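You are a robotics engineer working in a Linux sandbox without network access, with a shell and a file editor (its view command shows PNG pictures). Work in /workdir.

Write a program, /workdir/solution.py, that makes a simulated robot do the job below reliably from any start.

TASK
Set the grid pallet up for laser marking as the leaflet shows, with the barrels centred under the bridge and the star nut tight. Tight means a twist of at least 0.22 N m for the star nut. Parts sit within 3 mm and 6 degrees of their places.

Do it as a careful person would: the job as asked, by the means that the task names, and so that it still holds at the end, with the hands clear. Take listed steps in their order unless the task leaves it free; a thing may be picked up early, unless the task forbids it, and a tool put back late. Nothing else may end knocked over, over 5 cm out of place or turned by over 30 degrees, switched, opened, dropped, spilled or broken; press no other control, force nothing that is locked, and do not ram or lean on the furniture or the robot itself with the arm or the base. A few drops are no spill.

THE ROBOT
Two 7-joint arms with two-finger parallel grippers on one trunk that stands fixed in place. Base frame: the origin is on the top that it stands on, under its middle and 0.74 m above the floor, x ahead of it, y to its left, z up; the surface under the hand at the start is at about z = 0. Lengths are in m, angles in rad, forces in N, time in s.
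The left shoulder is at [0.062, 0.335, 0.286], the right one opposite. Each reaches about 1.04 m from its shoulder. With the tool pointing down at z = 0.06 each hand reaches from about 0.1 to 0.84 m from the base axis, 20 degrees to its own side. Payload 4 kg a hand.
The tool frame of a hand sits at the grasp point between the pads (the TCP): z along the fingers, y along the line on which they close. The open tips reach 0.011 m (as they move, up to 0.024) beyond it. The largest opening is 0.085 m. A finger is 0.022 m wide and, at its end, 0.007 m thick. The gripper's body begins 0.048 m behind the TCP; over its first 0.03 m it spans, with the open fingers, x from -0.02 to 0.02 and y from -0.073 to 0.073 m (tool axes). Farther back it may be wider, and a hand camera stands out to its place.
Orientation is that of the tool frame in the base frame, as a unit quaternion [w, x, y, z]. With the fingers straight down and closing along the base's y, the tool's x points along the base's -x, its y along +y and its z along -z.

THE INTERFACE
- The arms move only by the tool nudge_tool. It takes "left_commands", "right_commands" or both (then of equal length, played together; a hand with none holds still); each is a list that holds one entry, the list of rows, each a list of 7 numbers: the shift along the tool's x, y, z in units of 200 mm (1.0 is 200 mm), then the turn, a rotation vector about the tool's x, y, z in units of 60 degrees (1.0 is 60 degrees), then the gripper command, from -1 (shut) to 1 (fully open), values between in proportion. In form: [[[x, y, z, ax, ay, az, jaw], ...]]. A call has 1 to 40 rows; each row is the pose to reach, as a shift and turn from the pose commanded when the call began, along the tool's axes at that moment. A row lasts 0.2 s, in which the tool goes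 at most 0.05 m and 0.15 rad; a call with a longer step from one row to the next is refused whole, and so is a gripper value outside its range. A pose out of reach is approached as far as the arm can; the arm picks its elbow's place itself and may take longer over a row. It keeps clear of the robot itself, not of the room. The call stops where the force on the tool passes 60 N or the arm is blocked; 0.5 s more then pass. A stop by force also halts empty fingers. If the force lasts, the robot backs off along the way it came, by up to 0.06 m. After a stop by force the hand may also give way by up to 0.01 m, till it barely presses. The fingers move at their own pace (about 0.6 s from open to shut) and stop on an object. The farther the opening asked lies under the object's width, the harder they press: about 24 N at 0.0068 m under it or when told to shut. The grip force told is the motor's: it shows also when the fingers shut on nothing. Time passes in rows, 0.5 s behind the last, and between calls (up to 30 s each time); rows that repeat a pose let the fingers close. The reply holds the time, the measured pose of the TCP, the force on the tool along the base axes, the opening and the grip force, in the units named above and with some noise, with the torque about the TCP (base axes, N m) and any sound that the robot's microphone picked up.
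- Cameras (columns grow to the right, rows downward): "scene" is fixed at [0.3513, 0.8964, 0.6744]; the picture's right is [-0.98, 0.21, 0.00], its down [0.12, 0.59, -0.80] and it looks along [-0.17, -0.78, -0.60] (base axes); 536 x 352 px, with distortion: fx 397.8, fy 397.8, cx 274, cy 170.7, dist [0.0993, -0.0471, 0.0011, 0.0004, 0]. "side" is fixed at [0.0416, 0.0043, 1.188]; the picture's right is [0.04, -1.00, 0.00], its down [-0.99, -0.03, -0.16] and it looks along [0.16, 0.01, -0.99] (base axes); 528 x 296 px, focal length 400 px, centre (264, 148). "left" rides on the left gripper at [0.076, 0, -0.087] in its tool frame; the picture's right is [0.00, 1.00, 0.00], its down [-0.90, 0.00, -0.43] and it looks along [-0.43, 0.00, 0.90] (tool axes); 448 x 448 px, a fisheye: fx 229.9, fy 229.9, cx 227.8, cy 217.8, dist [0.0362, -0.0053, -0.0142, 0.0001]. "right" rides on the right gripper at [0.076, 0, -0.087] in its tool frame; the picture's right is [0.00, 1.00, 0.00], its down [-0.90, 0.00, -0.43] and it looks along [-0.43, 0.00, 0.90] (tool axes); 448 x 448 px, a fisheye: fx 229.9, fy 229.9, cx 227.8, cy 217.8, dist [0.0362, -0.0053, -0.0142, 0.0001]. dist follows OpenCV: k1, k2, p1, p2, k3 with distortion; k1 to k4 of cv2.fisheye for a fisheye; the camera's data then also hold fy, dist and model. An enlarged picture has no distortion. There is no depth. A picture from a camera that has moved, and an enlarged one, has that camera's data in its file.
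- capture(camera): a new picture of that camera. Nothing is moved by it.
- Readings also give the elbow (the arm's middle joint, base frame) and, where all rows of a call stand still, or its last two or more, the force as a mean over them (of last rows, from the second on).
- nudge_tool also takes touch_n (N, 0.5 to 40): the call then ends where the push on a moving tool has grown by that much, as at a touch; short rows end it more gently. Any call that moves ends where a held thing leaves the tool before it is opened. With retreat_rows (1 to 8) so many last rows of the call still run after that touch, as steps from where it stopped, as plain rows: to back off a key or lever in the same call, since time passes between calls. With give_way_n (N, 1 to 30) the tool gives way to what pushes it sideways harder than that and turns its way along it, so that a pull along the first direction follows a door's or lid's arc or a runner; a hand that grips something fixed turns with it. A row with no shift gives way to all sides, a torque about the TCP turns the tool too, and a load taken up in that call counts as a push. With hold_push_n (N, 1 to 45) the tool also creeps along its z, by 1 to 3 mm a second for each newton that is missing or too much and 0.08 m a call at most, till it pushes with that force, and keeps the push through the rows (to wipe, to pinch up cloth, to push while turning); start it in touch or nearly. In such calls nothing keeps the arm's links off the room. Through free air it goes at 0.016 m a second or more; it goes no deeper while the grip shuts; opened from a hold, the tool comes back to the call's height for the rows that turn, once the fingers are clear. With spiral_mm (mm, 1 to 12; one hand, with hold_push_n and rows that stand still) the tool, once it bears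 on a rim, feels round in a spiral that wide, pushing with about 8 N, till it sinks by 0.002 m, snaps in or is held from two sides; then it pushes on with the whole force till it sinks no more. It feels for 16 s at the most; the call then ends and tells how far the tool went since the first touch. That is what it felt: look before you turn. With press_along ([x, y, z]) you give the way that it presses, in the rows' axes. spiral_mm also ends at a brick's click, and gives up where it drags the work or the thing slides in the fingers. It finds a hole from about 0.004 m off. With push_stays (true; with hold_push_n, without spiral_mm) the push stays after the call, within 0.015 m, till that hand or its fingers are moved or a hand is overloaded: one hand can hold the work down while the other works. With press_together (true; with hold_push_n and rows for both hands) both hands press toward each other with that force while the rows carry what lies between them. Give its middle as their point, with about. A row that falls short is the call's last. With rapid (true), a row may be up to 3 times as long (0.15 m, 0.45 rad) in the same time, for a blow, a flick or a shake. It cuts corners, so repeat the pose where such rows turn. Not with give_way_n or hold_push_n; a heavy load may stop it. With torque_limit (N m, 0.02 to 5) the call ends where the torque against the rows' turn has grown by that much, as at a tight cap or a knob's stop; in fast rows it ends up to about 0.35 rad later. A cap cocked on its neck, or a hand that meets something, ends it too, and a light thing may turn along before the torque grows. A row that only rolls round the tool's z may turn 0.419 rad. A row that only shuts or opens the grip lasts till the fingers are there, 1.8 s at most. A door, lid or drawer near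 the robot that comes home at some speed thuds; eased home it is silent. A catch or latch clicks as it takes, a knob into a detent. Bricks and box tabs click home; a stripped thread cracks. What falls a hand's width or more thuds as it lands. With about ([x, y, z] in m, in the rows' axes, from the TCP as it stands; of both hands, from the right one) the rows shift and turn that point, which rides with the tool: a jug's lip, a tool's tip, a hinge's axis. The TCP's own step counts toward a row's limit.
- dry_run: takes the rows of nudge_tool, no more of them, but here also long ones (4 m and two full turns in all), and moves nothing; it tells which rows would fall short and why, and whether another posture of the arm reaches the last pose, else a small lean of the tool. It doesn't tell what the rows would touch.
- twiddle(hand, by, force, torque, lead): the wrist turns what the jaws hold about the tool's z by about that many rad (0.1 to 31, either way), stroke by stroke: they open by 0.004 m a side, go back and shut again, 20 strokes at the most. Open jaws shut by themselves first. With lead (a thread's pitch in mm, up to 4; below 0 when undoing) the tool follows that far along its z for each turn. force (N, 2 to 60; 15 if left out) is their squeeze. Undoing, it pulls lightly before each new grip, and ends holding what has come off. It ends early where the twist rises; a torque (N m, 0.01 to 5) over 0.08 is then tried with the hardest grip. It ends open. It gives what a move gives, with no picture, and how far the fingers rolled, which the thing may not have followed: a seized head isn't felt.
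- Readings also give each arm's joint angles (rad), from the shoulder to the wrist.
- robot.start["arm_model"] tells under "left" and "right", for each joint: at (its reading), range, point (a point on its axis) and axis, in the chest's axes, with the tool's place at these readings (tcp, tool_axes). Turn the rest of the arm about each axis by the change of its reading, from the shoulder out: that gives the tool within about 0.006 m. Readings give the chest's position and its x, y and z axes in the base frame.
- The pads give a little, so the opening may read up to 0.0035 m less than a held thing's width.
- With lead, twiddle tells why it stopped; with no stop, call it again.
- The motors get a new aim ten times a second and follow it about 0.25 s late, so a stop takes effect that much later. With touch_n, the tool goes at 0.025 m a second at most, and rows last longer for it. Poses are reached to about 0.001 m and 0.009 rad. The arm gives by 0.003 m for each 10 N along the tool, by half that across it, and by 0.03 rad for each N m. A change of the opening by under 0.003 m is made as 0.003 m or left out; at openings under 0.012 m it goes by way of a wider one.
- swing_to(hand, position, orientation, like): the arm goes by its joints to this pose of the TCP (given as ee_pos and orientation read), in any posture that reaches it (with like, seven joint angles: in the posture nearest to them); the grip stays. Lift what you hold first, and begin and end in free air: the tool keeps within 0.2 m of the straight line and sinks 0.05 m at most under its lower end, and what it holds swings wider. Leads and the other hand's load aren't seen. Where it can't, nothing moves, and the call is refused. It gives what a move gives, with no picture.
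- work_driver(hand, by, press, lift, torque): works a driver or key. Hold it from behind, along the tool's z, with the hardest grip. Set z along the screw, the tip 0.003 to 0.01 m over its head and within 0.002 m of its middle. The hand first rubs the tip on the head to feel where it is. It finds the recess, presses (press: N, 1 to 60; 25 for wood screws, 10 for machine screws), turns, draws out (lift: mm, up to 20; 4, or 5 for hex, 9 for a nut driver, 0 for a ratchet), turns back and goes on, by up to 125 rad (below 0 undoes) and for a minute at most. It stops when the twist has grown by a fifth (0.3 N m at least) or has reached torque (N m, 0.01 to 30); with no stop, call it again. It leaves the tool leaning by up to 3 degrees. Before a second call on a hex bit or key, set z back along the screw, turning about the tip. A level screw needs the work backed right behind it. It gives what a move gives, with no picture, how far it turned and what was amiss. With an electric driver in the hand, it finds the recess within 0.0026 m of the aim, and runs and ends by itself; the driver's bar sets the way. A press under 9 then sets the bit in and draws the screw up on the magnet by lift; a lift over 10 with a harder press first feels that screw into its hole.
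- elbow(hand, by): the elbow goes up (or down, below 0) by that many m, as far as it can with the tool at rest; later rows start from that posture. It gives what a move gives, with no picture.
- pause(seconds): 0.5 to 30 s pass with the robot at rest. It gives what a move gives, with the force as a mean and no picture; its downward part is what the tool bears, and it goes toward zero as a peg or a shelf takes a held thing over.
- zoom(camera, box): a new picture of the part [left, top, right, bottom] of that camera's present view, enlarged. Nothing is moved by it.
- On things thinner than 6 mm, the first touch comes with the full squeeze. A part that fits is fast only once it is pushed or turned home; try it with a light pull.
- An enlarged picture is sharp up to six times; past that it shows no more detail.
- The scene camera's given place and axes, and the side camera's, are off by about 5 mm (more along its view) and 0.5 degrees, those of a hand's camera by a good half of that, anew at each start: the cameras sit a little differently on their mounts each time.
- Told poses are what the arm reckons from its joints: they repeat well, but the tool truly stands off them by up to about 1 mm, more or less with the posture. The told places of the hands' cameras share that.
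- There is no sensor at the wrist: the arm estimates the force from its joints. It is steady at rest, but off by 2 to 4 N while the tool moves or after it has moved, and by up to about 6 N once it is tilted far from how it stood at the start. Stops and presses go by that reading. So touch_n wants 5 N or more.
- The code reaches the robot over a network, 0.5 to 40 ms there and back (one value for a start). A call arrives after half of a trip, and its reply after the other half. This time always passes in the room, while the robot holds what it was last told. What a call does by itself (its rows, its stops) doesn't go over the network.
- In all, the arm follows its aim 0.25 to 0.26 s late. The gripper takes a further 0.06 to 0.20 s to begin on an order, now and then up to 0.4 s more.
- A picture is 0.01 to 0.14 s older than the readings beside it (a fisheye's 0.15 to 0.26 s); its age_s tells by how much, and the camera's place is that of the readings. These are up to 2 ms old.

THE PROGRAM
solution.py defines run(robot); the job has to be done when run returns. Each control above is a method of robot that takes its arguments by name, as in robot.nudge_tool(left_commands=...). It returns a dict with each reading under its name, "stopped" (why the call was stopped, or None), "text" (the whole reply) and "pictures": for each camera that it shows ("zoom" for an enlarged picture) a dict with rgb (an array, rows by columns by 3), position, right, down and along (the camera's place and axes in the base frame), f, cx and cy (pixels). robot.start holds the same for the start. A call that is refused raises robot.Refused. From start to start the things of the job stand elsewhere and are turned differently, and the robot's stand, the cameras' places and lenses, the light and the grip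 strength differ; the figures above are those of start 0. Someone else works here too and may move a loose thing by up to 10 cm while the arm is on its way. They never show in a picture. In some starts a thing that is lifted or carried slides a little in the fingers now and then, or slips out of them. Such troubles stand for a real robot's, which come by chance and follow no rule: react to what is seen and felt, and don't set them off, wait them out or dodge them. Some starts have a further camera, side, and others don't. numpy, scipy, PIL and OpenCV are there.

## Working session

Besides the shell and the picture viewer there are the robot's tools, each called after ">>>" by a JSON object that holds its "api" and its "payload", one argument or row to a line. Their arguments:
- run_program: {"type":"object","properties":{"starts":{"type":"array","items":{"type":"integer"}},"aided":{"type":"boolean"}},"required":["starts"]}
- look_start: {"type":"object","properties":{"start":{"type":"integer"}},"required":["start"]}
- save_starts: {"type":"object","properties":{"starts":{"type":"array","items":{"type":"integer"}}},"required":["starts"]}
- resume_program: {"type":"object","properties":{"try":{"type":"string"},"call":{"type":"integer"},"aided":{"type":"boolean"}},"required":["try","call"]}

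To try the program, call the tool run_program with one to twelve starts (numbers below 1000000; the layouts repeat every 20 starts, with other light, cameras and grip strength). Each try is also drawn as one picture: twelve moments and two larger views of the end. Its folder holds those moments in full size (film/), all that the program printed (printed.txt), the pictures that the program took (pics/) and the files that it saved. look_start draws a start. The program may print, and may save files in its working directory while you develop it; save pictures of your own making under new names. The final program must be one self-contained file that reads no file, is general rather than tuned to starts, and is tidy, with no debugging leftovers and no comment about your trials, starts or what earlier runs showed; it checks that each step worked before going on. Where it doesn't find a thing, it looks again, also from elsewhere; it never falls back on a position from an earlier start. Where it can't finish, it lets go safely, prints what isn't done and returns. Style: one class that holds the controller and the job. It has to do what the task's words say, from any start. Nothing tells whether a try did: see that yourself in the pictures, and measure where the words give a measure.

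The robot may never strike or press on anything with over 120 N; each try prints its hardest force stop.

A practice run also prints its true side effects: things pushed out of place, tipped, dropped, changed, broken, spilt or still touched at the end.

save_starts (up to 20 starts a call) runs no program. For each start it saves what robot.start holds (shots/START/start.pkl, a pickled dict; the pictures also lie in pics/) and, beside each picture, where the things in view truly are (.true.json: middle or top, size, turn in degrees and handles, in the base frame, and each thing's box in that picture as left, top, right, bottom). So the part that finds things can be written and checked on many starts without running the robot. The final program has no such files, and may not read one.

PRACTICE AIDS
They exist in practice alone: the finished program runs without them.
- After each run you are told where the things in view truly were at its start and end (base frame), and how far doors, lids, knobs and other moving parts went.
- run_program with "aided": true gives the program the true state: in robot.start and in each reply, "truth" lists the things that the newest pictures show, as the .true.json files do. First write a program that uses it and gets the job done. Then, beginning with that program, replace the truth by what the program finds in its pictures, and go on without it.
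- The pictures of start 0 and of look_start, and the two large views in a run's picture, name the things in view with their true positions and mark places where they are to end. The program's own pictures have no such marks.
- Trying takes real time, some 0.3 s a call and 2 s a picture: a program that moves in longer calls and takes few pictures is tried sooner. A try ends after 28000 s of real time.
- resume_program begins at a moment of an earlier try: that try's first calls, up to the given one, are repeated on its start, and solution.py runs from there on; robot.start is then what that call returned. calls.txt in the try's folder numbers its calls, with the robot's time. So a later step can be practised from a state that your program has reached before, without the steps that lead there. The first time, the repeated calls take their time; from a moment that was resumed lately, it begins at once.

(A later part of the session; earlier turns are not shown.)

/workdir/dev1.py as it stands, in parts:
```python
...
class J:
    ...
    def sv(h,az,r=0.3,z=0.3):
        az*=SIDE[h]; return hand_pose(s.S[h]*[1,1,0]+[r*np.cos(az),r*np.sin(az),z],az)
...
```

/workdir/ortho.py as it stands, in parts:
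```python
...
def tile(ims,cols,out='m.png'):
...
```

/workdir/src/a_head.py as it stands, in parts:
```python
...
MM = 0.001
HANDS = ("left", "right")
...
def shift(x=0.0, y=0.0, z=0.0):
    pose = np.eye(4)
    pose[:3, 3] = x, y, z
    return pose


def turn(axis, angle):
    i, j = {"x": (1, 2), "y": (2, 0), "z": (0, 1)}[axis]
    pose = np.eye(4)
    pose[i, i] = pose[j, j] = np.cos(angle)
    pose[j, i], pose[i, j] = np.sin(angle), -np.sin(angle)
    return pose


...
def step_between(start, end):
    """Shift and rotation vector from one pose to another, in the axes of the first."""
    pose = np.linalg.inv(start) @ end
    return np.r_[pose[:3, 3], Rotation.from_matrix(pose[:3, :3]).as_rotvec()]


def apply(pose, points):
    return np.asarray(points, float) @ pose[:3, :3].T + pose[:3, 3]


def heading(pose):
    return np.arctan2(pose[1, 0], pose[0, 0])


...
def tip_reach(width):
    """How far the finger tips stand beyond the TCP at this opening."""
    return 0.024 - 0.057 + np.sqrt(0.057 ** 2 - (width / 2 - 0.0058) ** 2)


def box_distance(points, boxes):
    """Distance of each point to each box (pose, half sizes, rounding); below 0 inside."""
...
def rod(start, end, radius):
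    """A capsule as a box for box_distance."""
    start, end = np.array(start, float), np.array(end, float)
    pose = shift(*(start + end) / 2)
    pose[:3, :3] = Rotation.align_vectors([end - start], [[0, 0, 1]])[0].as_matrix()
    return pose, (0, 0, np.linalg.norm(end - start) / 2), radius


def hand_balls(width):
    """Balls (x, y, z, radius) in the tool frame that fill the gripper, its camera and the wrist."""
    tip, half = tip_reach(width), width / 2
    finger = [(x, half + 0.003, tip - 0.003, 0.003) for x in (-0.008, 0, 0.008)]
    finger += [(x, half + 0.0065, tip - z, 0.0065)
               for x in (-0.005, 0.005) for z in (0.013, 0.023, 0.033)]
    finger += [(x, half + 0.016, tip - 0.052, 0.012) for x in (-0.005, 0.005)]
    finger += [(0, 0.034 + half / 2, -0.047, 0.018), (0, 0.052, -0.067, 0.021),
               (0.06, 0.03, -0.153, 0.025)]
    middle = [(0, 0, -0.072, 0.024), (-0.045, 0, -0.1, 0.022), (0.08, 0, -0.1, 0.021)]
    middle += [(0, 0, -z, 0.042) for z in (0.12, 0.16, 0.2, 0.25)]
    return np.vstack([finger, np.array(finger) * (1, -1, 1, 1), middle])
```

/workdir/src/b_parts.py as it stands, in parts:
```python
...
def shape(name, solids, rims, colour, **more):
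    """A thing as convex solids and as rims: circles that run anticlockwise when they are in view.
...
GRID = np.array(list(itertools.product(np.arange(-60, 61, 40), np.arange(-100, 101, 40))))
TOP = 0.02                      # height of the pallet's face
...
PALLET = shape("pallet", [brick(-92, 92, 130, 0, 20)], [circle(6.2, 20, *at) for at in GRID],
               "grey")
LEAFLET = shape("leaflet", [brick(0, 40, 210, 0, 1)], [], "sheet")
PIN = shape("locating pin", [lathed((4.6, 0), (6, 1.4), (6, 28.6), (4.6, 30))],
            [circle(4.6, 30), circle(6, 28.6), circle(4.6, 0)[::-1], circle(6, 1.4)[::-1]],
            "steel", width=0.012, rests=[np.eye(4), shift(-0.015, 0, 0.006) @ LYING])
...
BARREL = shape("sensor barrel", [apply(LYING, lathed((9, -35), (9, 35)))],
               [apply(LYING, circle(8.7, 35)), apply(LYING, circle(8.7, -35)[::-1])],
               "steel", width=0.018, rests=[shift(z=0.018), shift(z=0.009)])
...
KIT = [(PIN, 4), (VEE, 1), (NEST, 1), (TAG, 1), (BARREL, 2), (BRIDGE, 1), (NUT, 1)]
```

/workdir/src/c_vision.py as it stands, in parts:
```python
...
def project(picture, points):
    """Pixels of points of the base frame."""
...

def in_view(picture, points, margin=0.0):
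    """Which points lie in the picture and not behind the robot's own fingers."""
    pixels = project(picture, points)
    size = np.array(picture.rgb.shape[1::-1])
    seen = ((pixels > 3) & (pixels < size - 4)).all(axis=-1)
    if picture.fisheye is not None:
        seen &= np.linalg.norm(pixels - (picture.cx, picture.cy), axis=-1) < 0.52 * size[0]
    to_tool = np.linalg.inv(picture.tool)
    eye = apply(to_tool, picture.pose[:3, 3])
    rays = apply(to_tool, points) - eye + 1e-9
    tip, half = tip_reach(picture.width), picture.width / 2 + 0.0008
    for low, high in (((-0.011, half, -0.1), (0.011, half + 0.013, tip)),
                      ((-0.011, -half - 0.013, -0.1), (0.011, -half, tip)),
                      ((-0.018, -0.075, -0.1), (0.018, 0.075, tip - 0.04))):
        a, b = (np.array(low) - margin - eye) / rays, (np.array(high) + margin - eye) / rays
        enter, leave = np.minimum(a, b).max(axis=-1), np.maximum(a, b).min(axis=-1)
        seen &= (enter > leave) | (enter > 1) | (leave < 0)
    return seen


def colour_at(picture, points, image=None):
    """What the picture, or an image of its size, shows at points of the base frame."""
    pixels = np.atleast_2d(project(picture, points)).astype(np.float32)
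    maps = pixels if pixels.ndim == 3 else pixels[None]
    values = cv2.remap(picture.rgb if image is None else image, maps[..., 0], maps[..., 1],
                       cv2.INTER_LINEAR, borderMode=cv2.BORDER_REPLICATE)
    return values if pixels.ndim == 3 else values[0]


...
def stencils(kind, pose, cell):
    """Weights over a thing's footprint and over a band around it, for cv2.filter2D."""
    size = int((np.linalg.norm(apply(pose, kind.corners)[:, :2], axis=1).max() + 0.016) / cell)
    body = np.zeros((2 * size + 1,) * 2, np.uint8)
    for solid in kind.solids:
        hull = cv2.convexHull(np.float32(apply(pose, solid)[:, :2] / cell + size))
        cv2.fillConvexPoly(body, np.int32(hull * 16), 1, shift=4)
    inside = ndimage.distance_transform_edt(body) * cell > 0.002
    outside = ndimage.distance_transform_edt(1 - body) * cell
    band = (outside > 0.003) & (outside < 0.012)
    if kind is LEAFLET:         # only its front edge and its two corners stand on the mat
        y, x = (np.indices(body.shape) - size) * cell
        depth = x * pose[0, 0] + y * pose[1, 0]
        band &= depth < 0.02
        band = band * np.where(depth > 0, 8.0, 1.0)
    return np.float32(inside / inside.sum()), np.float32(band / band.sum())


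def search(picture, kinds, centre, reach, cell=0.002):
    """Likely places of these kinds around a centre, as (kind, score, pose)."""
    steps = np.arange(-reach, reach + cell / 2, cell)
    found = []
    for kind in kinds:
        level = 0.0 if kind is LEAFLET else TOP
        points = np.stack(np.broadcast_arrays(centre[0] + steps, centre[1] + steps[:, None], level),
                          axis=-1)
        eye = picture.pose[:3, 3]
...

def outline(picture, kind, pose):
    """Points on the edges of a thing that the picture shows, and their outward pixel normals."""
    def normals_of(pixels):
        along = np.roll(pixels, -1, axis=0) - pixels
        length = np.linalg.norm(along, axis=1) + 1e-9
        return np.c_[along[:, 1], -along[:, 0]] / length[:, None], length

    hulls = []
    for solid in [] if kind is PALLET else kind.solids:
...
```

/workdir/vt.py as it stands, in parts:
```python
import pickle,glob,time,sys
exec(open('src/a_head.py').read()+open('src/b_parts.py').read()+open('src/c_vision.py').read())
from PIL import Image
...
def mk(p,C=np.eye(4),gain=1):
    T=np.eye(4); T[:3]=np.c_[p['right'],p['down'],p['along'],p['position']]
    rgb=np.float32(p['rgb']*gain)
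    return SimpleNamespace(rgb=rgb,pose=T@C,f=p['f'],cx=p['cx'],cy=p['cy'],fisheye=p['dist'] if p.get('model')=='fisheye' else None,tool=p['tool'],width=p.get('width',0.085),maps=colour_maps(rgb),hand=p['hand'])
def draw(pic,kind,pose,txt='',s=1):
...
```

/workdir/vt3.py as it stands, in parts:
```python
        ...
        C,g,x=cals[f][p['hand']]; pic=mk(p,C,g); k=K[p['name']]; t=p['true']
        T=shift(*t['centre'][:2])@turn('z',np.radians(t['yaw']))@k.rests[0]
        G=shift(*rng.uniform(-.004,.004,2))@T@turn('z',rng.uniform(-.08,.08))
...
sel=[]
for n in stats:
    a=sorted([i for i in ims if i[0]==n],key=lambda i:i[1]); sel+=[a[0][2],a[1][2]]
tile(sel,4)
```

View /workdir/m.png

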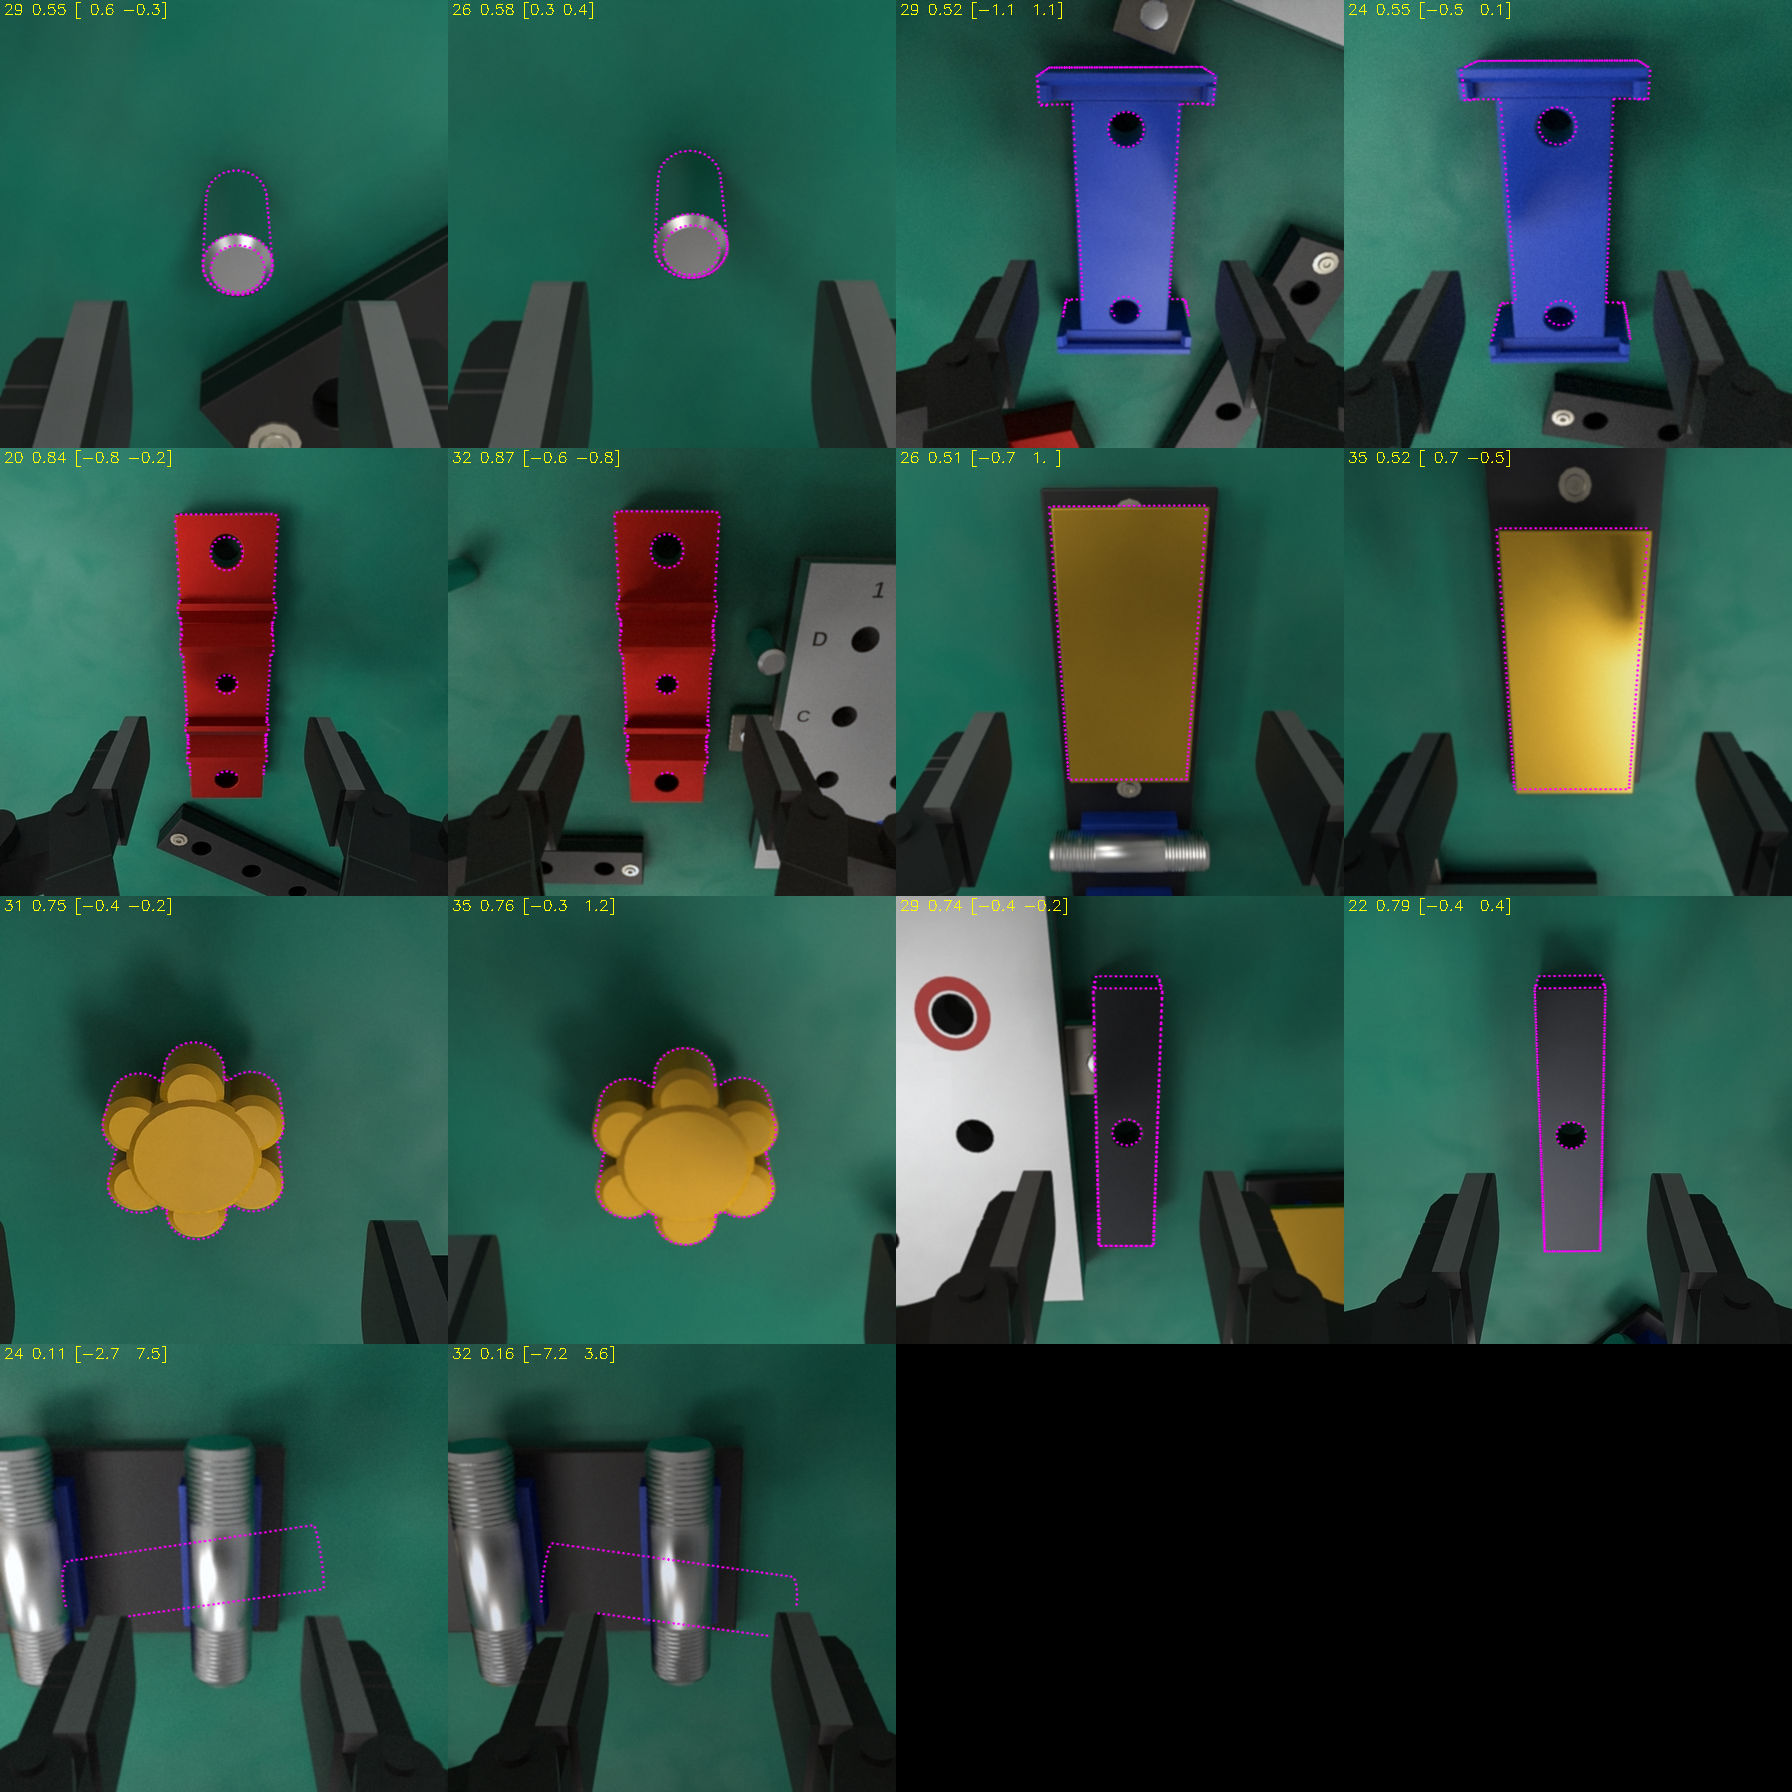

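```bash
cd /workdir && sed -i "s/np.radians(t\['yaw'\]))@k.rests/np.radians(t['yaw']+(90 if k is BARREL else 0)))@k.rests/; s/^for n in stats:$/for n in [BARREL.name]:/; s/sel+=\[a\[0\]\[2\],a\[1\]\[2\]\]/sel+=[i[2] for i in a]/; s/tile(sel,4)/tile(sel,3)/" vt3.py && python3 vt3.py | tail -1
python3 - <<'E'
import json,glob,numpy as np
for s in range(20):
    import pickle
    f=glob.glob(f'/workdir/shots/{s}/**/*scene.true.json',recursive=True)
    allt={}
    for g in glob.glob(f'/workdir/shots/{s}/**/*.true.json',recursive=True):
        j=json.load(open(g)); j=j['things'] if isinstance(j,dict) else j
        for t in j: allt[(t['name'],tuple(t['centre']))]=t
    T=list(allt.values()); b=max([t for t in T if t['name']=='sensor barrel'],key=lambda t:t['centre'][1])['centre']
    print(s,len(T),'pal',round(b[0]+.08,2),round(b[1]+.347,2),' '.join('%s(%d,%d)'%(t['name'].split()[-1][:2],t['centre'][0]*1e3,t['centre'][1]*1e3) for t in T if t['name'] not in('sensor barrel','blank tag')))
E
```

```text
sensor barrel 6 mean [ 0.07 -0.04  0.31  0.71  0.04] std [0.33 0.41 0.13 0.02 0.  ] max [0.79 0.55 0.5  0.73 0.05] min share 0.67
0 12 pal 0.37 0.0 pi(221,47) pi(436,275) pi(163,281) pi(208,235) ne(236,137) bl(378,402) br(457,-390) nu(146,-192) le(608,-25)
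1 12 pal 0.37 0.0 pi(206,264) pi(143,51) pi(235,110) pi(344,230) ne(400,477) bl(478,333) br(210,-100) nu(515,-380) le(606,23)
2 12 pal 0.32 -0.05 pi(259,314) pi(158,280) pi(100,41) pi(423,21) ne(354,176) bl(485,318) br(354,-513) nu(257,-567) le(562,-78)
3 12 pal 0.32 0.05 pi(383,249) pi(119,452) pi(307,509) pi(259,319) ne(501,417) bl(9,179) br(463,-279) nu(397,-184) le(547,18)
4 12 pal 0.37 -0.1 pi(273,55) pi(422,149) pi(421,111) pi(202,60) ne(371,287) bl(68,188) br(488,-356) nu(77,-133) le(563,-11)
5 12 pal 0.37 0.0 pi(159,211) pi(423,171) pi(207,379) pi(161,122) ne(331,253) bl(470,288) br(192,-469) nu(418,-250) le(620,-57)
6 12 pal 0.37 0.05 pi(91,254) pi(186,164) pi(343,235) pi(263,138) ne(200,501) bl(445,262) br(457,-204) nu(389,-380) le(614,20)
7 12 pal 0.37 0.0 pi(309,173) pi(137,354) pi(334,264) pi(259,153) ne(390,321) bl(555,308) br(454,-431) nu(179,-264) le(583,-64)
8 12 pal 0.37 0.1 pi(404,279) pi(200,188) pi(377,330) pi(233,55) ne(457,421) bl(596,422) br(232,-30) nu(107,-218) le(597,22)
9 12 pal 0.37 0.0 pi(140,352) pi(224,116) pi(219,231) pi(101,197) ne(354,217) bl(391,396) br(349,-149) nu(151,-138) le(569,66)
10 12 pal 0.37 0.1 pi(464,339) pi(507,491) pi(455,292) pi(546,370) ne(309,330) bl(339,553) br(150,-74) nu(162,-282) le(610,37)
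11 12 pal 0.37 -0.2 pi(314,-9) pi(474,-129) pi(413,-26) pi(90,-85) ne(108,190) bl(500,147) br(417,-670) nu(427,-474) le(599,-195)
12 12 pal 0.37 -0.1 pi(368,249) pi(422,42) pi(190,293) pi(452,180) ne(100,120) bl(406,87) br(382,-301) nu(180,-385) le(613,-121)
13 12 pal 0.37 0.05 pi(215,56) pi(391,188) pi(192,260) pi(225,164) ne(363,405) bl(493,377) br(393,-358) nu(72,-109) le(572,-76)
14 12 pal 0.37 -0.1 pi(305,121) pi(183,-170) pi(261,-97) pi(221,113) ne(76,145) bl(457,127) br(160,-406) nu(364,-293) le(575,-263)
15 12 pal 0.32 0.05 pi(137,188) pi(109,79) pi(96,134) pi(280,466) ne(370,447) bl(403,313) br(430,-306) nu(153,29) le(565,-13)
16 12 pal 0.37 0.05 pi(271,218) pi(192,342) pi(243,54) pi(155,119) ne(406,352) bl(574,342) br(418,-290) nu(409,-104) le(614,20)
17 12 pal 0.37 0.0 pi(511,288) pi(202,245) pi(352,428) pi(481,339) ne(370,246) bl(157,131) br(220,-95) nu(511,-308) le(587,-14)
18 12 pal 0.37 0.0 pi(215,116) pi(256,403) pi(323,382) pi(475,-37) ne(345,248) bl(475,298) br(240,-25) nu(205,-156) le(622,-13)
19 12 pal 0.37 -0.05 pi(345,147) pi(166,42) pi(315,299) pi(127,176) ne(173,-87) bl(486,317) br(427,-252) nu(205,-308) le(611,-145)
```

View /workdir/m.png

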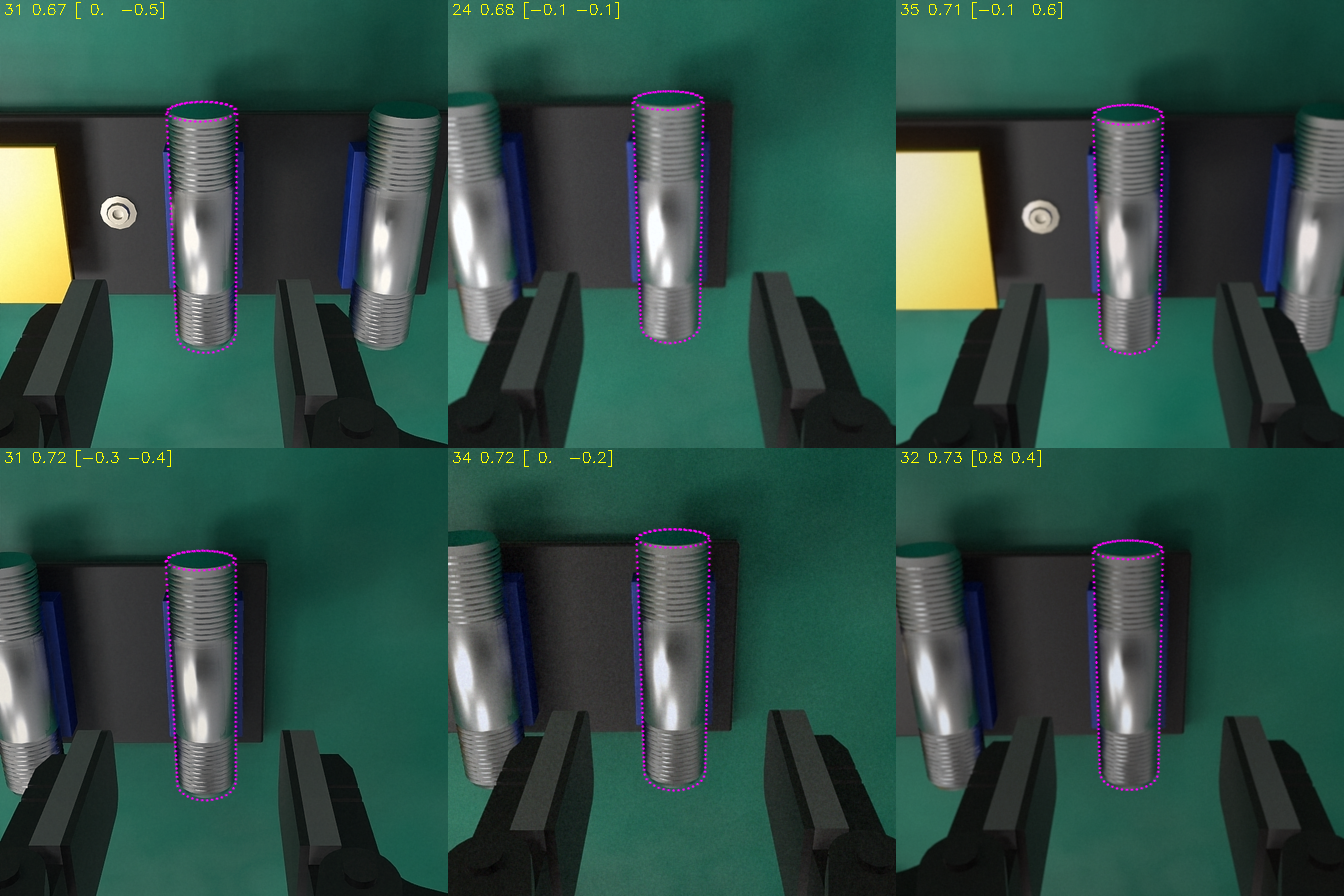

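```bash
cd /workdir && python3 - <<'E'
s=open('src/c_vision.py').read()
a=s.index('def in_view'); b=s.index('def colour_at')
s=s[:a]+'''def in_view(picture, points, margin=0.0):
    """Which points lie in the picture and not behind one of the boxes that block its view."""
    pixels = project(picture, points)
    size = np.array(picture.rgb.shape[1::-1])
    seen = ((pixels > 3) & (pixels < size - 4)).all(axis=-1)
    if picture.fisheye is not None:
        seen &= np.linalg.norm(pixels - (picture.cx, picture.cy), axis=-1) < 0.52 * size[0]
    for pose, half, rounding in picture.blinds:
        eye = (picture.pose[:3, 3] - pose[:3, 3]) @ pose[:3, :3]
        rays = (points - picture.pose[:3, 3]) @ pose[:3, :3] + 1e-9
        half = np.add(half, rounding + margin)
        a, b = (-half - eye) / rays, (half - eye) / rays
        enter, leave = np.minimum(a, b).max(axis=-1), np.maximum(a, b).min(axis=-1)
        seen &= (enter > leave) | (enter > 1) | (leave < 0)
    return seen


'''+s[b:]
a=s.index('def search'); b=s.index('def outline')
s=s[:a]+'''def search(pictures, kinds, centre, reach, cell=0.002):
    """Likely places of these kinds within `reach` (x, y) of a centre, as (score, kind, pose).

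    The pictures are merged into views from straight above, at the height of each kind's top.
    """
    x, y = (middle + np.arange(-half, half, cell) for middle, half in zip(centre, reach))
    points = np.stack(np.broadcast_arrays(x, y[:, None], TOP), axis=-1)
    weights = []
    for picture in pictures:
        coarse = points[1::3, 1::3]
        distance = np.linalg.norm(coarse - picture.pose[:3, 3], axis=-1)
        weight = in_view(picture, coarse, 0.004) * (picture.pose[2, 3] / distance) ** 3 / distance
        weights.append(cv2.resize(np.float32(weight), (len(x), len(y))) ** 2)

    def from_above(colour, height, unseen):
        level = np.dstack([points[..., :2], np.full(points.shape[:2], height)])
        return (sum(weight * colour_at(picture, level, picture.maps[colour])
                    for picture, weight in zip(pictures, weights) if weight.any())
                + 0.01 * unseen) / (sum(weights) + 0.01)

    found = []
    for kind, rest in [(kind, rest) for kind in kinds for rest in kind.rests]:
        corners = apply(rest, kind.corners)
        upright_pin = kind is PIN and rest[2, 2] > 0.9
        height = max(corners[:, 2].max() - (0.001 if upright_pin else 0.004), 0.0)
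        alike = from_above(kind.colour, height, 0.3)
        unlike = 1 - from_above("grey" if kind is PIN else kind.colour, height, 0.7)
        count = 1 if upright_pin else int(np.clip(
            kind.period * np.abs(corners[:, :2]).max() / 0.009, 4, 45))
        yaws = (np.arange(count) / count - 0.5) * kind.period
        best, best_yaw = np.full(alike.shape, -1.0), np.zeros(alike.shape)
        for yaw in np.arange(-0.4, 0.41, 0.02) if kind is LEAFLET else yaws:
            inside, band = stencils(kind, turn("z", yaw) @ rest, cell)
            score = (cv2.filter2D(alike, -1, inside, borderType=cv2.BORDER_CONSTANT) - 1
                     + cv2.filter2D(unlike, -1, band, borderType=cv2.BORDER_CONSTANT))
            best_yaw[score > best] = yaw
            best = np.maximum(best, score)
        best = cv2.GaussianBlur(best, (0, 0), 0.7)
        peaks = (best == ndimage.maximum_filter(best, int(0.02 / cell))) & (best > 0.25)
        found += [(best[row, column], kind,
                   shift(x[column], y[row]) @ turn("z", best_yaw[row, column]) @ rest)
                  for row, column in np.argwhere(peaks)]
    return sorted(found, key=lambda place: -place[0])


'''+s[b:]
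open('src/c_vision.py','w').write(s)
s=open('src/a_head.py').read()
s=s.replace('''def hand_balls(width):''','''def finger_boxes(tool, width):
    """The fingers and the gripper's body as boxes that block its camera's view."""
    tip, aside = tip_reach(width), width / 2 + 0.0073
    return [(tool @ shift(0, aside, tip - 0.05), (0.011, 0.0065, 0.05), 0.0),
            (tool @ shift(0, -aside, tip - 0.05), (0.011, 0.0065, 0.05), 0.0),
            (tool @ shift(0, 0, tip - 0.08), (0.018, 0.075, 0.04), 0.0)]


def hand_balls(width):''')
open('src/a_head.py','w').write(s)
s=open('vt.py').read()
s=s.replace("hand=p['hand'])","hand=p['hand'],blinds=finger_boxes(p['tool'],p.get('width',0.085)))")
open('vt.py','w').write(s)
E
cat > vt2.py <<'E'
exec(open('vt.py').read())
cals=pickle.load(open('cals.pkl','rb'))
KINDS=[k for k,_ in KIT]
fs=sorted(glob.glob('runs/008*/sv.pkl'))
FIX=[rod((0.06,g*0.33,0),(0.06,g*0.33,0.3),0.055) for g in (1,-1)]+[rod((0,0,0),(0,0,0.08),0.05),rod((0,0,.09),(-.16,0,.73),0.025)]
ims=[]
for f in fs[int(sys.argv[1]):int(sys.argv[2])]:
    d=pickle.load(open(f,'rb')); raw=[p for p in d['pics'] if p['name'][0]=='s' and len(p['name'])==2]
    pics=[mk(p) for p in raw]
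    for p in pics: p.blinds+=FIX
    t=time.time()
    r=search(pics,[PALLET],(0.35,0),(0.3,0.5),0.003)
    print(f[9:16],'pallet',[(round(s,2),((P[:2,3]-d['pal'][:2])*1e3).round(),round(heading(P),2)) for s,k,P in r[:2]],round(time.time()-t,1))
    pics=[mk(p,*cals[f][p['hand']][:2]) for p in raw]
    for p in pics: p.blinds+=FIX
    r=search(pics,[LEAFLET],(d['pal'][0]+0.2,d['pal'][1]),(0.15,0.5),0.003)
    L=[t for t in d['truth'] if t['name']=='leaflet'][0]; TL=shift(*L['centre'][:2])@turn('z',np.radians(L['yaw']+90))@shift(-0.0965)
    print('   leaflet',[(round(s,2),(step_between(TL,P)[[0,1,5]]*1e3).round()) for s,k,P in r[:2]],round(time.time()-t,1))
    LP=r[0][2]
    for p in pics: p.blinds+=[(LP@turn('y',0.46)@shift(0.003,0,0.15),(0.002,0.21,0.15),0.0)]
    r=search(pics,KINDS,(d['pal'][0]-0.04,d['pal'][1]),(0.38,0.59))
    for k,n in KIT:
        o=[]
        for s,kk,P in r:
            if kk is not k: continue
            c=apply(P,k.middle)
            if box_distance(c[None],[(shift(*d['pal']),(0.092,0.13,0.1),0.0)])[0,0]<0: continue
            e=min(np.hypot(*(c[:2]-t['centre'][:2])) for t in d['truth'] if t['name']==k.name)
            o.append('%d%s%s'%(s*100,'' if abs(P[2,3]-k.rests[0][2,3])<1e-4 else 'L','*%d'%(e*1e3) if e<0.015 else '(%d,%d)'%tuple((c[:2]-d['pal'][:2])*1e3)))
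        print('   ',k.name[-6:],' '.join(o[:(10 if k is PIN else n+2+(k is BARREL)*2)]))
    print(round(time.time()-t,1))
E
python3 vt2.py 0 4
```

```text
start20 pallet [(np.float64(0.85), array([-2.,  1.]), np.float64(-0.03)), (np.float64(0.51), array([ -2., -65.]), np.float64(0.03))] 0.4
   leaflet [(np.float64(0.85), array([ 1.,  5., -5.])), (np.float64(0.28), array([134.,   0.,  55.]))] 0.7
    ng pin 78*1 78*3 77*2 73*1 67(306,-541) 66(-101,-343) 54L(140,-215) 53L(-109,-343) 50(320,186) 47(-309,390)
     block 83*2
    e nest 85*4 27(-145,82)
    nk tag 89*1 80L*5
    barrel 85L*4 84*2 81*2 78L*3 55(280,-229) 53L(284,-227)
    bridge 77*3 46(-99,264) 46(-99,244)
    ar nut 94*2 49(-79,-297) 47(-57,-295)
3.9
start21 pallet [(np.float64(0.8), array([1., 1.]), np.float64(0.03)), (np.float64(0.48), array([-35., -41.]), np.float64(-1.57))] 0.3
   leaflet [(np.float64(0.86), array([ 3., -3., -5.])), (np.float64(0.55), array([   5.,  162., -105.]))] 0.6
    ng pin 78*1 71*0 69*2 67(-103,-345) 64*2 58(296,240) 57L(128,208) 53L(164,-179) 48L(306,226) 48L(144,30)
     block 86*3
    e nest 68*2 29(8,530)
    nk tag 86*0 79L*6
    barrel 77*2 74L*6 72*1 70L*4 52(270,232) 51L(274,230)
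    bridge 79*0 49(-97,322) 47(-57,-345)
    ar nut 94*2 50(-85,-293) 49(-63,-293)
3.6
start22 pallet [(np.float64(0.83), array([3., 0.]), np.float64(0.03)), (np.float64(0.49), array([-30., -39.]), np.float64(-1.57))] 0.3
   leaflet [(np.float64(0.85), array([ 0.,  2., 35.])), (np.float64(0.43), array([  10.,  236., -125.]))] 0.6
    ng pin 84*0 77*1 71*1 66(310,-539) 62L(148,-221) 51*1 50L(150,-111) 49L(148,-199) 48(150,-229) 47L(-171,348)
     block 87*1
    e nest 77*2
    nk tag 92*3 80L*7
    barrel 77*2 76*0 74L*2 74L*2 61(234,-229) 59L(234,-229)
    bridge 82*2 55(-103,244) 54(-103,260)
    ar nut 95*3 48(-89,-219) 47(-65,-221)
3.7
start24 pallet [(np.float64(0.56), array([-5.,  2.]), np.float64(0.03)), (np.float64(0.46), array([ 34., -40.]), np.float64(-1.57))] 0.3
   leaflet [(np.float64(0.5), array([ 13.,  -3., 123.])), (np.float64(0.48), array([ -5., -23.,  63.]))] 0.6
    ng pin 84*1 83*2 81*1 80*2 56(272,304) 55(-107,-401) 54(-49,-399) 54(102,300) 54L(280,288) 51(-107,-347)
     block 91*5
    e nest 79*3
    nk tag 87*2 75L*4 26L(-285,-37)
    barrel 86*0 86*2 74L*3 65L*2 64(272,-91) 64L(276,-87)
    bridge 78*1 51(-103,262) 50(-101,246)
    ar nut 94*1 49(-91,-215) 49(-91,-303)
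3.7
```

```bash
cd /workdir && cat > vt4.py <<'E'
exec(open('vt.py').read())
cals=pickle.load(open('cals.pkl','rb'))
ims=[]
for f in sorted(glob.glob('runs/008*/sv.pkl')):
    d=pickle.load(open(f,'rb'))
    for h in HANDS:
        p=[p for p in d['pics'] if p['name']=='s3' and p['hand']==h][0]
        rgb=np.float32(p['rgb']); 
        body=rgb[400:440,180:270].reshape(-1,3).mean(0)
        br=rgb.reshape(-1,3); m=br.min(1); br=br[(m>np.percentile(m,85))&(br.max(1)<250)].mean(0)
        print(f[9:16],h[0],cals[f][h][1],body.mean()/body,body.mean().round(),br.mean()/br)
    if '24' in f[9:16]:
        for n in ('s3','s0'):
          for h in HANDS:
            p=[p for p in d['pics'] if p['name']==n and p['hand']==h][0]
            pic=mk(p); pic2=mk(p,*cals[f][h][:2])
            ims+=[cv2.resize(i,(336,336)) for i in (np.uint8(p['rgb']),np.uint8(255*np.dstack([pic2.maps[k] for k in('steel','mat','dark')])))]
tile(ims,4)
E
python3 vt4.py
```

```text
start20 l [1.05 0.98 0.96] [1.05 0.97 0.98] 22.0 [1.03 0.98 0.99]
start20 r [1.05 0.99 0.96] [1.05 0.98 0.98] 22.0 [1.02 0.99 0.99]
start21 l [1.03 1.   0.97] [1.03 0.99 0.99] 27.0 [1.01 0.99 1.  ]
start21 r [1.05 1.   0.95] [1.05 0.99 0.96] 29.0 [1.03 1.   0.98]
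start22 l [1.02 0.99 0.98] [1.01 0.99 1.  ] 33.0 [1.   0.99 1.01]
start22 r [1.02 1.   0.98] [1.01 0.99 1.  ] 35.0 [1.   0.99 1.01]
start24 l [1.   0.98 1.02] [0.98 0.97 1.06] 29.0 [0.98 0.98 1.05]
start24 r [0.98 1.   1.02] [0.96 0.99 1.05] 30.0 [0.97 0.99 1.04]
start26 l [1.03 1.01 0.96] [1.02 1.   0.98] 24.0 [1.01 1.   0.99]
start26 r [1.03 1.   0.97] [1.01 0.99 1.  ] 27.0 [1.01 1.   0.99]
start29 l [0.97 1.01 1.02] [0.95 1.   1.06] 29.0 [0.96 1.   1.05]
start29 r [1.   1.01 0.99] [0.99 1.   1.01] 32.0 [0.99 1.   1.01]
start31 l [1.01 1.01 0.98] [1.01 1.   0.99] 28.0 [1.   1.01 0.99]
start31 r [1.05 1.   0.95] [1.06 0.99 0.95] 30.0 [1.03 1.   0.98]
start32 l [0.87 1.02 1.15] [0.81 1.02 1.28] 24.0 [0.86 1.02 1.17]
start32 r [0.96 1.   1.05] [0.94 0.98 1.09] 27.0 [0.94 1.   1.07]
start34 l [0.99 0.99 1.02] [0.97 0.97 1.06] 30.0 [0.98 0.99 1.04]
start34 r [0.97 0.99 1.04] [0.96 0.96 1.09] 23.0 [0.95 0.99 1.07]
start35 l [1.04 0.99 0.97] [1.03 0.98 0.99] 22.0 [1.02 0.99 0.99]
start35 r [0.99 1.   1.01] [0.97 0.98 1.05] 33.0 [0.97 0.99 1.04]
start37 l [1.03 0.99 0.98] [1.03 0.98 1.  ] 31.0 [1.01 0.99 1.  ]
start37 r [1.09 0.99 0.94] [1.09 0.98 0.95] 34.0 [1.06 0.99 0.96]
start38 l [1.03 1.   0.97] [1.01 0.98 1.  ] 28.0 [1.01 0.99 1.  ]
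start38 r [0.99 1.01 1.  ] [0.96 1.   1.04] 35.0 [0.97 1.01 1.02]
```

View /workdir/m.png

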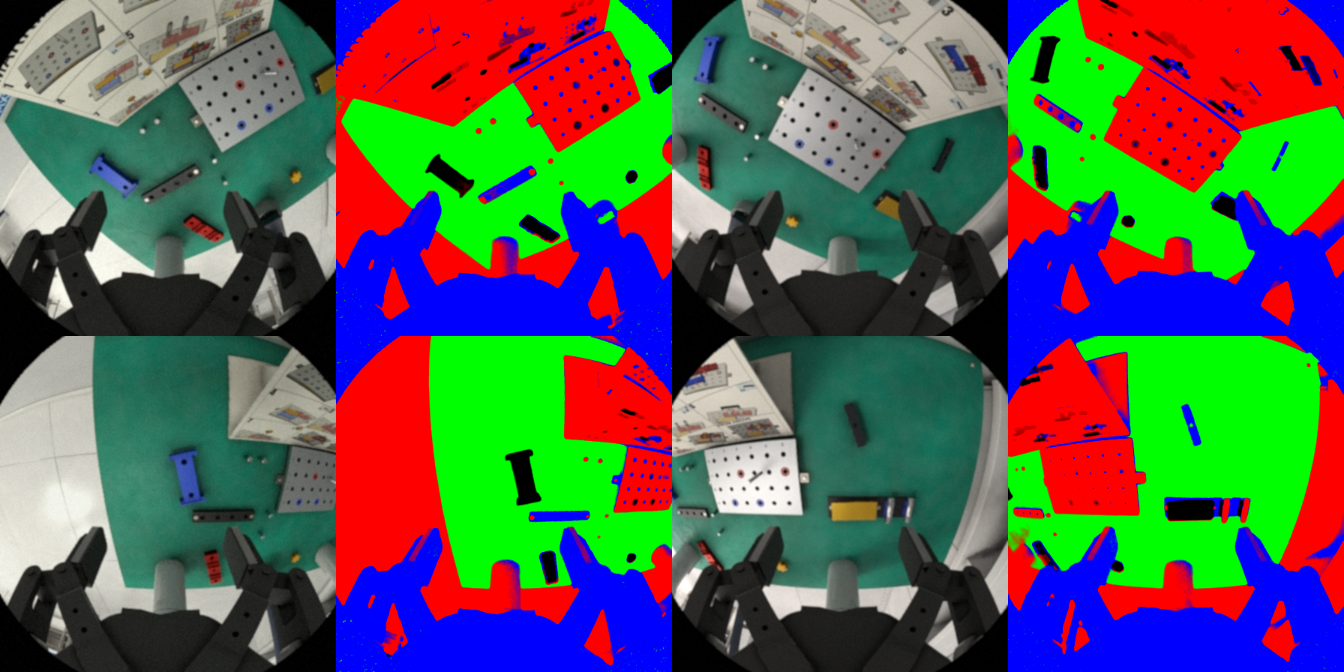

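```bash
cd /workdir && python3 - <<'E'
s=open('src/c_vision.py').read()
s=s.replace('''    inside = ndimage.distance_transform_edt(body) * cell > 0.002
    outside = ndimage.distance_transform_edt(1 - body) * cell
    band = (outside > 0.003) & (outside < 0.012)
''','''    inside = ndimage.distance_transform_edt(body) * cell > 0.002
    outside = ndimage.distance_transform_edt(1 - body) * cell
    band = np.float32((outside > 0.003) & (outside < 0.012))
    if kind is PALLET:          # its holes count as much as its outline
        holes = np.int32(np.round(apply(pose, HOLES)[:, :2] / cell + size))
        band[holes[:, 1], holes[:, 0]] = band.sum() / len(holes)
''').replace('''        band &= depth < 0.02
        band = band * np.where(depth > 0, 8.0, 1.0)
''','''        band *= np.where(depth > 0, 8.0, 1.0) * (depth < 0.02)
''')
open('src/c_vision.py','w').write(s)
s=open('src/b_parts.py').read()
s=s.replace('''LYING =''','''HOLES = np.c_[GRID * MM, np.full(len(GRID), TOP)]
LYING =''').replace('''               "grey")''','''               "steel")''')
open('src/b_parts.py','w').write(s)
s=open('vt2.py').read()
s=s.replace("""    r=search(pics,[LEAFLET]""","""    for p in pics: p.blinds+=[(shift(*d['pal']),(0.092,0.13,0.001),0.0)]
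    r=search(pics,[LEAFLET]""").replace("round(s,2)","int(s*100)").replace("round(heading(P),2)","int(heading(P)*100)").replace(".round()",".round().tolist()")
s=s.replace("    LP=r[0][2]\n","    LP=r[0][2]\n    for p in pics: p.blinds.pop()\n    if len(sys.argv)>3: continue\n")
open('vt2.py','w').write(s)
E
python3 vt2.py 0 12 x
cat > vt5.py <<'E'
exec(open('vt.py').read())
cals=pickle.load(open('cals.pkl','rb'))
f='runs/008_start20/sv.pkl'; d=pickle.load(open(f,'rb')); ims=[]
L=[t for t in d['truth'] if t['name']=='leaflet'][0]; TL=shift(*L['centre'][:2])@turn('z',np.radians(L['yaw']+90))@shift(-0.0965)
def poly(im,pic,P,c,s):
    P=np.vstack([np.linspace(a,b,20) for a,b in zip(P,np.roll(P,-1,0))]); cv2.polylines(im,[np.int32(((project(pic,P)+.5)*s-.5)*16)],True,c,1,cv2.LINE_AA,4)
for h in HANDS:
    pic=mk([p for p in d['pics'] if p['name']=='s0' and p['hand']==h][0],*cals[f][h][:2]); s=2
    im=cv2.resize(np.uint8(np.clip(pic.rgb,0,255)),None,fx=s,fy=s,interpolation=cv2.INTER_CUBIC)
    poly(im,pic,apply(TL@turn('y',0.47),[[0,-.21,0],[0,.21,0],[0,.21,.297],[0,-.21,.297]]),(255,0,255),s)
    poly(im,pic,apply(TL,[[0,-.21,0],[0,.21,0],[.193,.21,0],[.193,-.21,0]]),(255,255,0),s)
    P=shift(*d['pal'][:2])
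    poly(im,pic,apply(P,[[-.095,.168,.012],[-.065,.168,.012],[-.065,.338,.012],[-.095,.338,.012]]),(255,0,0),s)
    poly(im,pic,apply(P,[[-.11,-.195,.004],[-.05,-.195,.004],[-.05,-.415,.004],[-.11,-.415,.004]]),(255,0,0),s)
    ims.append(im[:560,250:] if h=='left' else im[:560,:640])
tile(ims,2)
E
python3 vt5.py
```

```text
start20 pallet [(72, [-2.0, 1.0], -3), (58, [-2.0, -38.0], 3)] 0.3
   leaflet [(85, [1.0, 5.0, -5.0]), (27, [134.0, 0.0, 55.0])] 0.7
start21 pallet [(57, [1.0, 1.0], -3), (47, [1.0, -38.0], 3)] 0.3
   leaflet [(86, [3.0, -3.0, -5.0]), (54, [5.0, 162.0, -105.0])] 0.6
start22 pallet [(71, [0.0, 0.0], -3), (58, [3.0, 39.0], -3)] 0.3
   leaflet [(85, [0.0, 2.0, 35.0]), (42, [10.0, 236.0, -125.0])] 0.6
start24 pallet [(52, [1.0, 2.0], -3), (40, [1.0, -40.0], -3)] 0.3
   leaflet [(57, [-5.0, 1.0, -17.0]), (53, [-8.0, -17.0, 43.0])] 0.6
start26 pallet [(69, [4.0, 2.0], 3), (55, [4.0, -37.0], -3)] 0.3
   leaflet [(84, [2.0, -2.0, 0.0]), (46, [62.0, -107.0, 400.0])] 0.7
start29 pallet [(66, [1.0, 1.0], -3), (53, [1.0, 40.0], -3)] 0.3
   leaflet [(63, [-2.0, 1.0, -45.0]), (52, [8.0, -29.0, 115.0])] 0.7
start31 pallet [(59, [-5.0, 3.0], 3), (47, [-5.0, -36.0], 3)] 0.3
   leaflet [(88, [1.0, 1.0, -17.0]), (53, [4.0, 166.0, -97.0])] 0.6
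start32 pallet [(59, [1.0, -1.0], -3), (48, [1.0, -40.0], -3)] 0.3
   leaflet [(87, [-1.0, 3.0, 15.0]), (26, [132.0, -2.0, 115.0])] 0.6
start34 pallet [(65, [1.0, 2.0], 3), (54, [1.0, 41.0], 3)] 0.3
   leaflet [(82, [-2.0, -1.0, -15.0]), (49, [69.0, 33.0, -435.0])] 0.6
start35 pallet [(67, [0.0, 2.0], 3), (54, [0.0, -37.0], 3)] 0.3
   leaflet [(80, [0.0, 3.0, 17.0]), (76, [-2.0, -18.0, 57.0])] 0.6
start37 pallet [(59, [4.0, -2.0], -3), (47, [1.0, -41.0], -3)] 0.3
   leaflet [(83, [1.0, 3.0, -5.0]), (63, [-4.0, -112.0, 75.0])] 0.6
start38 pallet [(62, [1.0, 1.0], 3), (51, [1.0, -38.0], 3)] 0.3
   leaflet [(85, [3.0, 5.0, 0.0]), (46, [66.0, 116.0, -400.0])] 0.6
```

View /workdir/m.png

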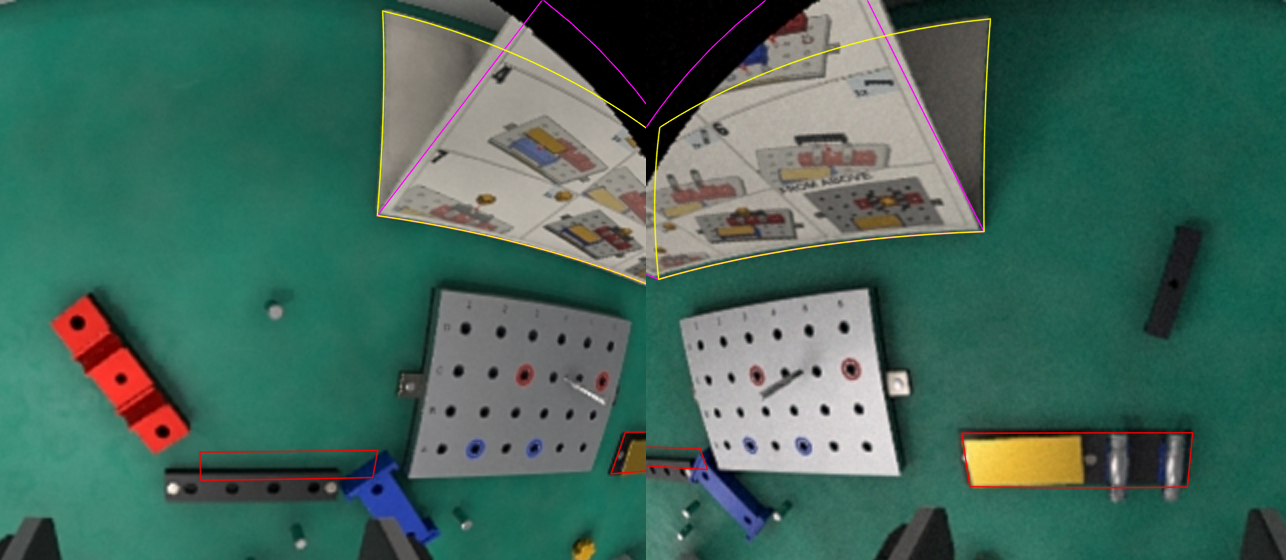

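```bash
cd /workdir && cat > vt6.py <<'E'
exec(open('vt.py').read())
cals=pickle.load(open('cals.pkl','rb'))
def poly(im,pic,P,c,s):
    P=np.vstack([np.linspace(a,b,20) for a,b in zip(P,np.roll(P,-1,0))]); cv2.polylines(im,[np.int32(((project(pic,P)+.5)*s-.5)*16)],True,c,1,cv2.LINE_AA,4)
def box(im,pic,P,x0,x1,y0,y1,z0,z1,s):
    for z,c in ((z0,(255,255,0)),(z1,(255,0,255))): poly(im,pic,apply(P,np.array([[x0,y0,z],[x1,y0,z],[x1,y1,z],[x0,y1,z]])*MM),c,s)
ims=[]
for st,name,i,crop in (('20','vee block',0,(330,448,130,400)),('32','vee block',0,(340,448,0,270)),('24','plate nest',0,(340,448,178,448)),('31','sensor barrel',0,(80,320,100,448)),('26','blank tag',0,(300,448,80,350))):
    f='runs/008_start%s/sv.pkl'%st; d=pickle.load(open(f,'rb'))
    p=[p for p in d['pics'] if p['name']==name][i]; C,g,x=cals[f][p['hand']]; pic=mk(p,C,g); s=2
    im=cv2.resize(np.uint8(255*np.clip(pic.rgb/255,0,1)**0.6),None,fx=s,fy=s,interpolation=cv2.INTER_CUBIC)
    P=shift(*x[6:8])@turn('z',x[8])
    box(im,pic,P,-115,-85,205,375,0,12,s)
    box(im,pic,P,-109,-49,-415,-195,0,4,s)
    for y in (-347,-399): box(im,pic,P,-102,-58,y-11,y+11,4,14,s)
    ims.append(im[crop[0]*s:crop[1]*s,crop[2]*s:crop[3]*s])
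tile(ims,3)
E
python3 vt6.py
```

```text
(no output)
```

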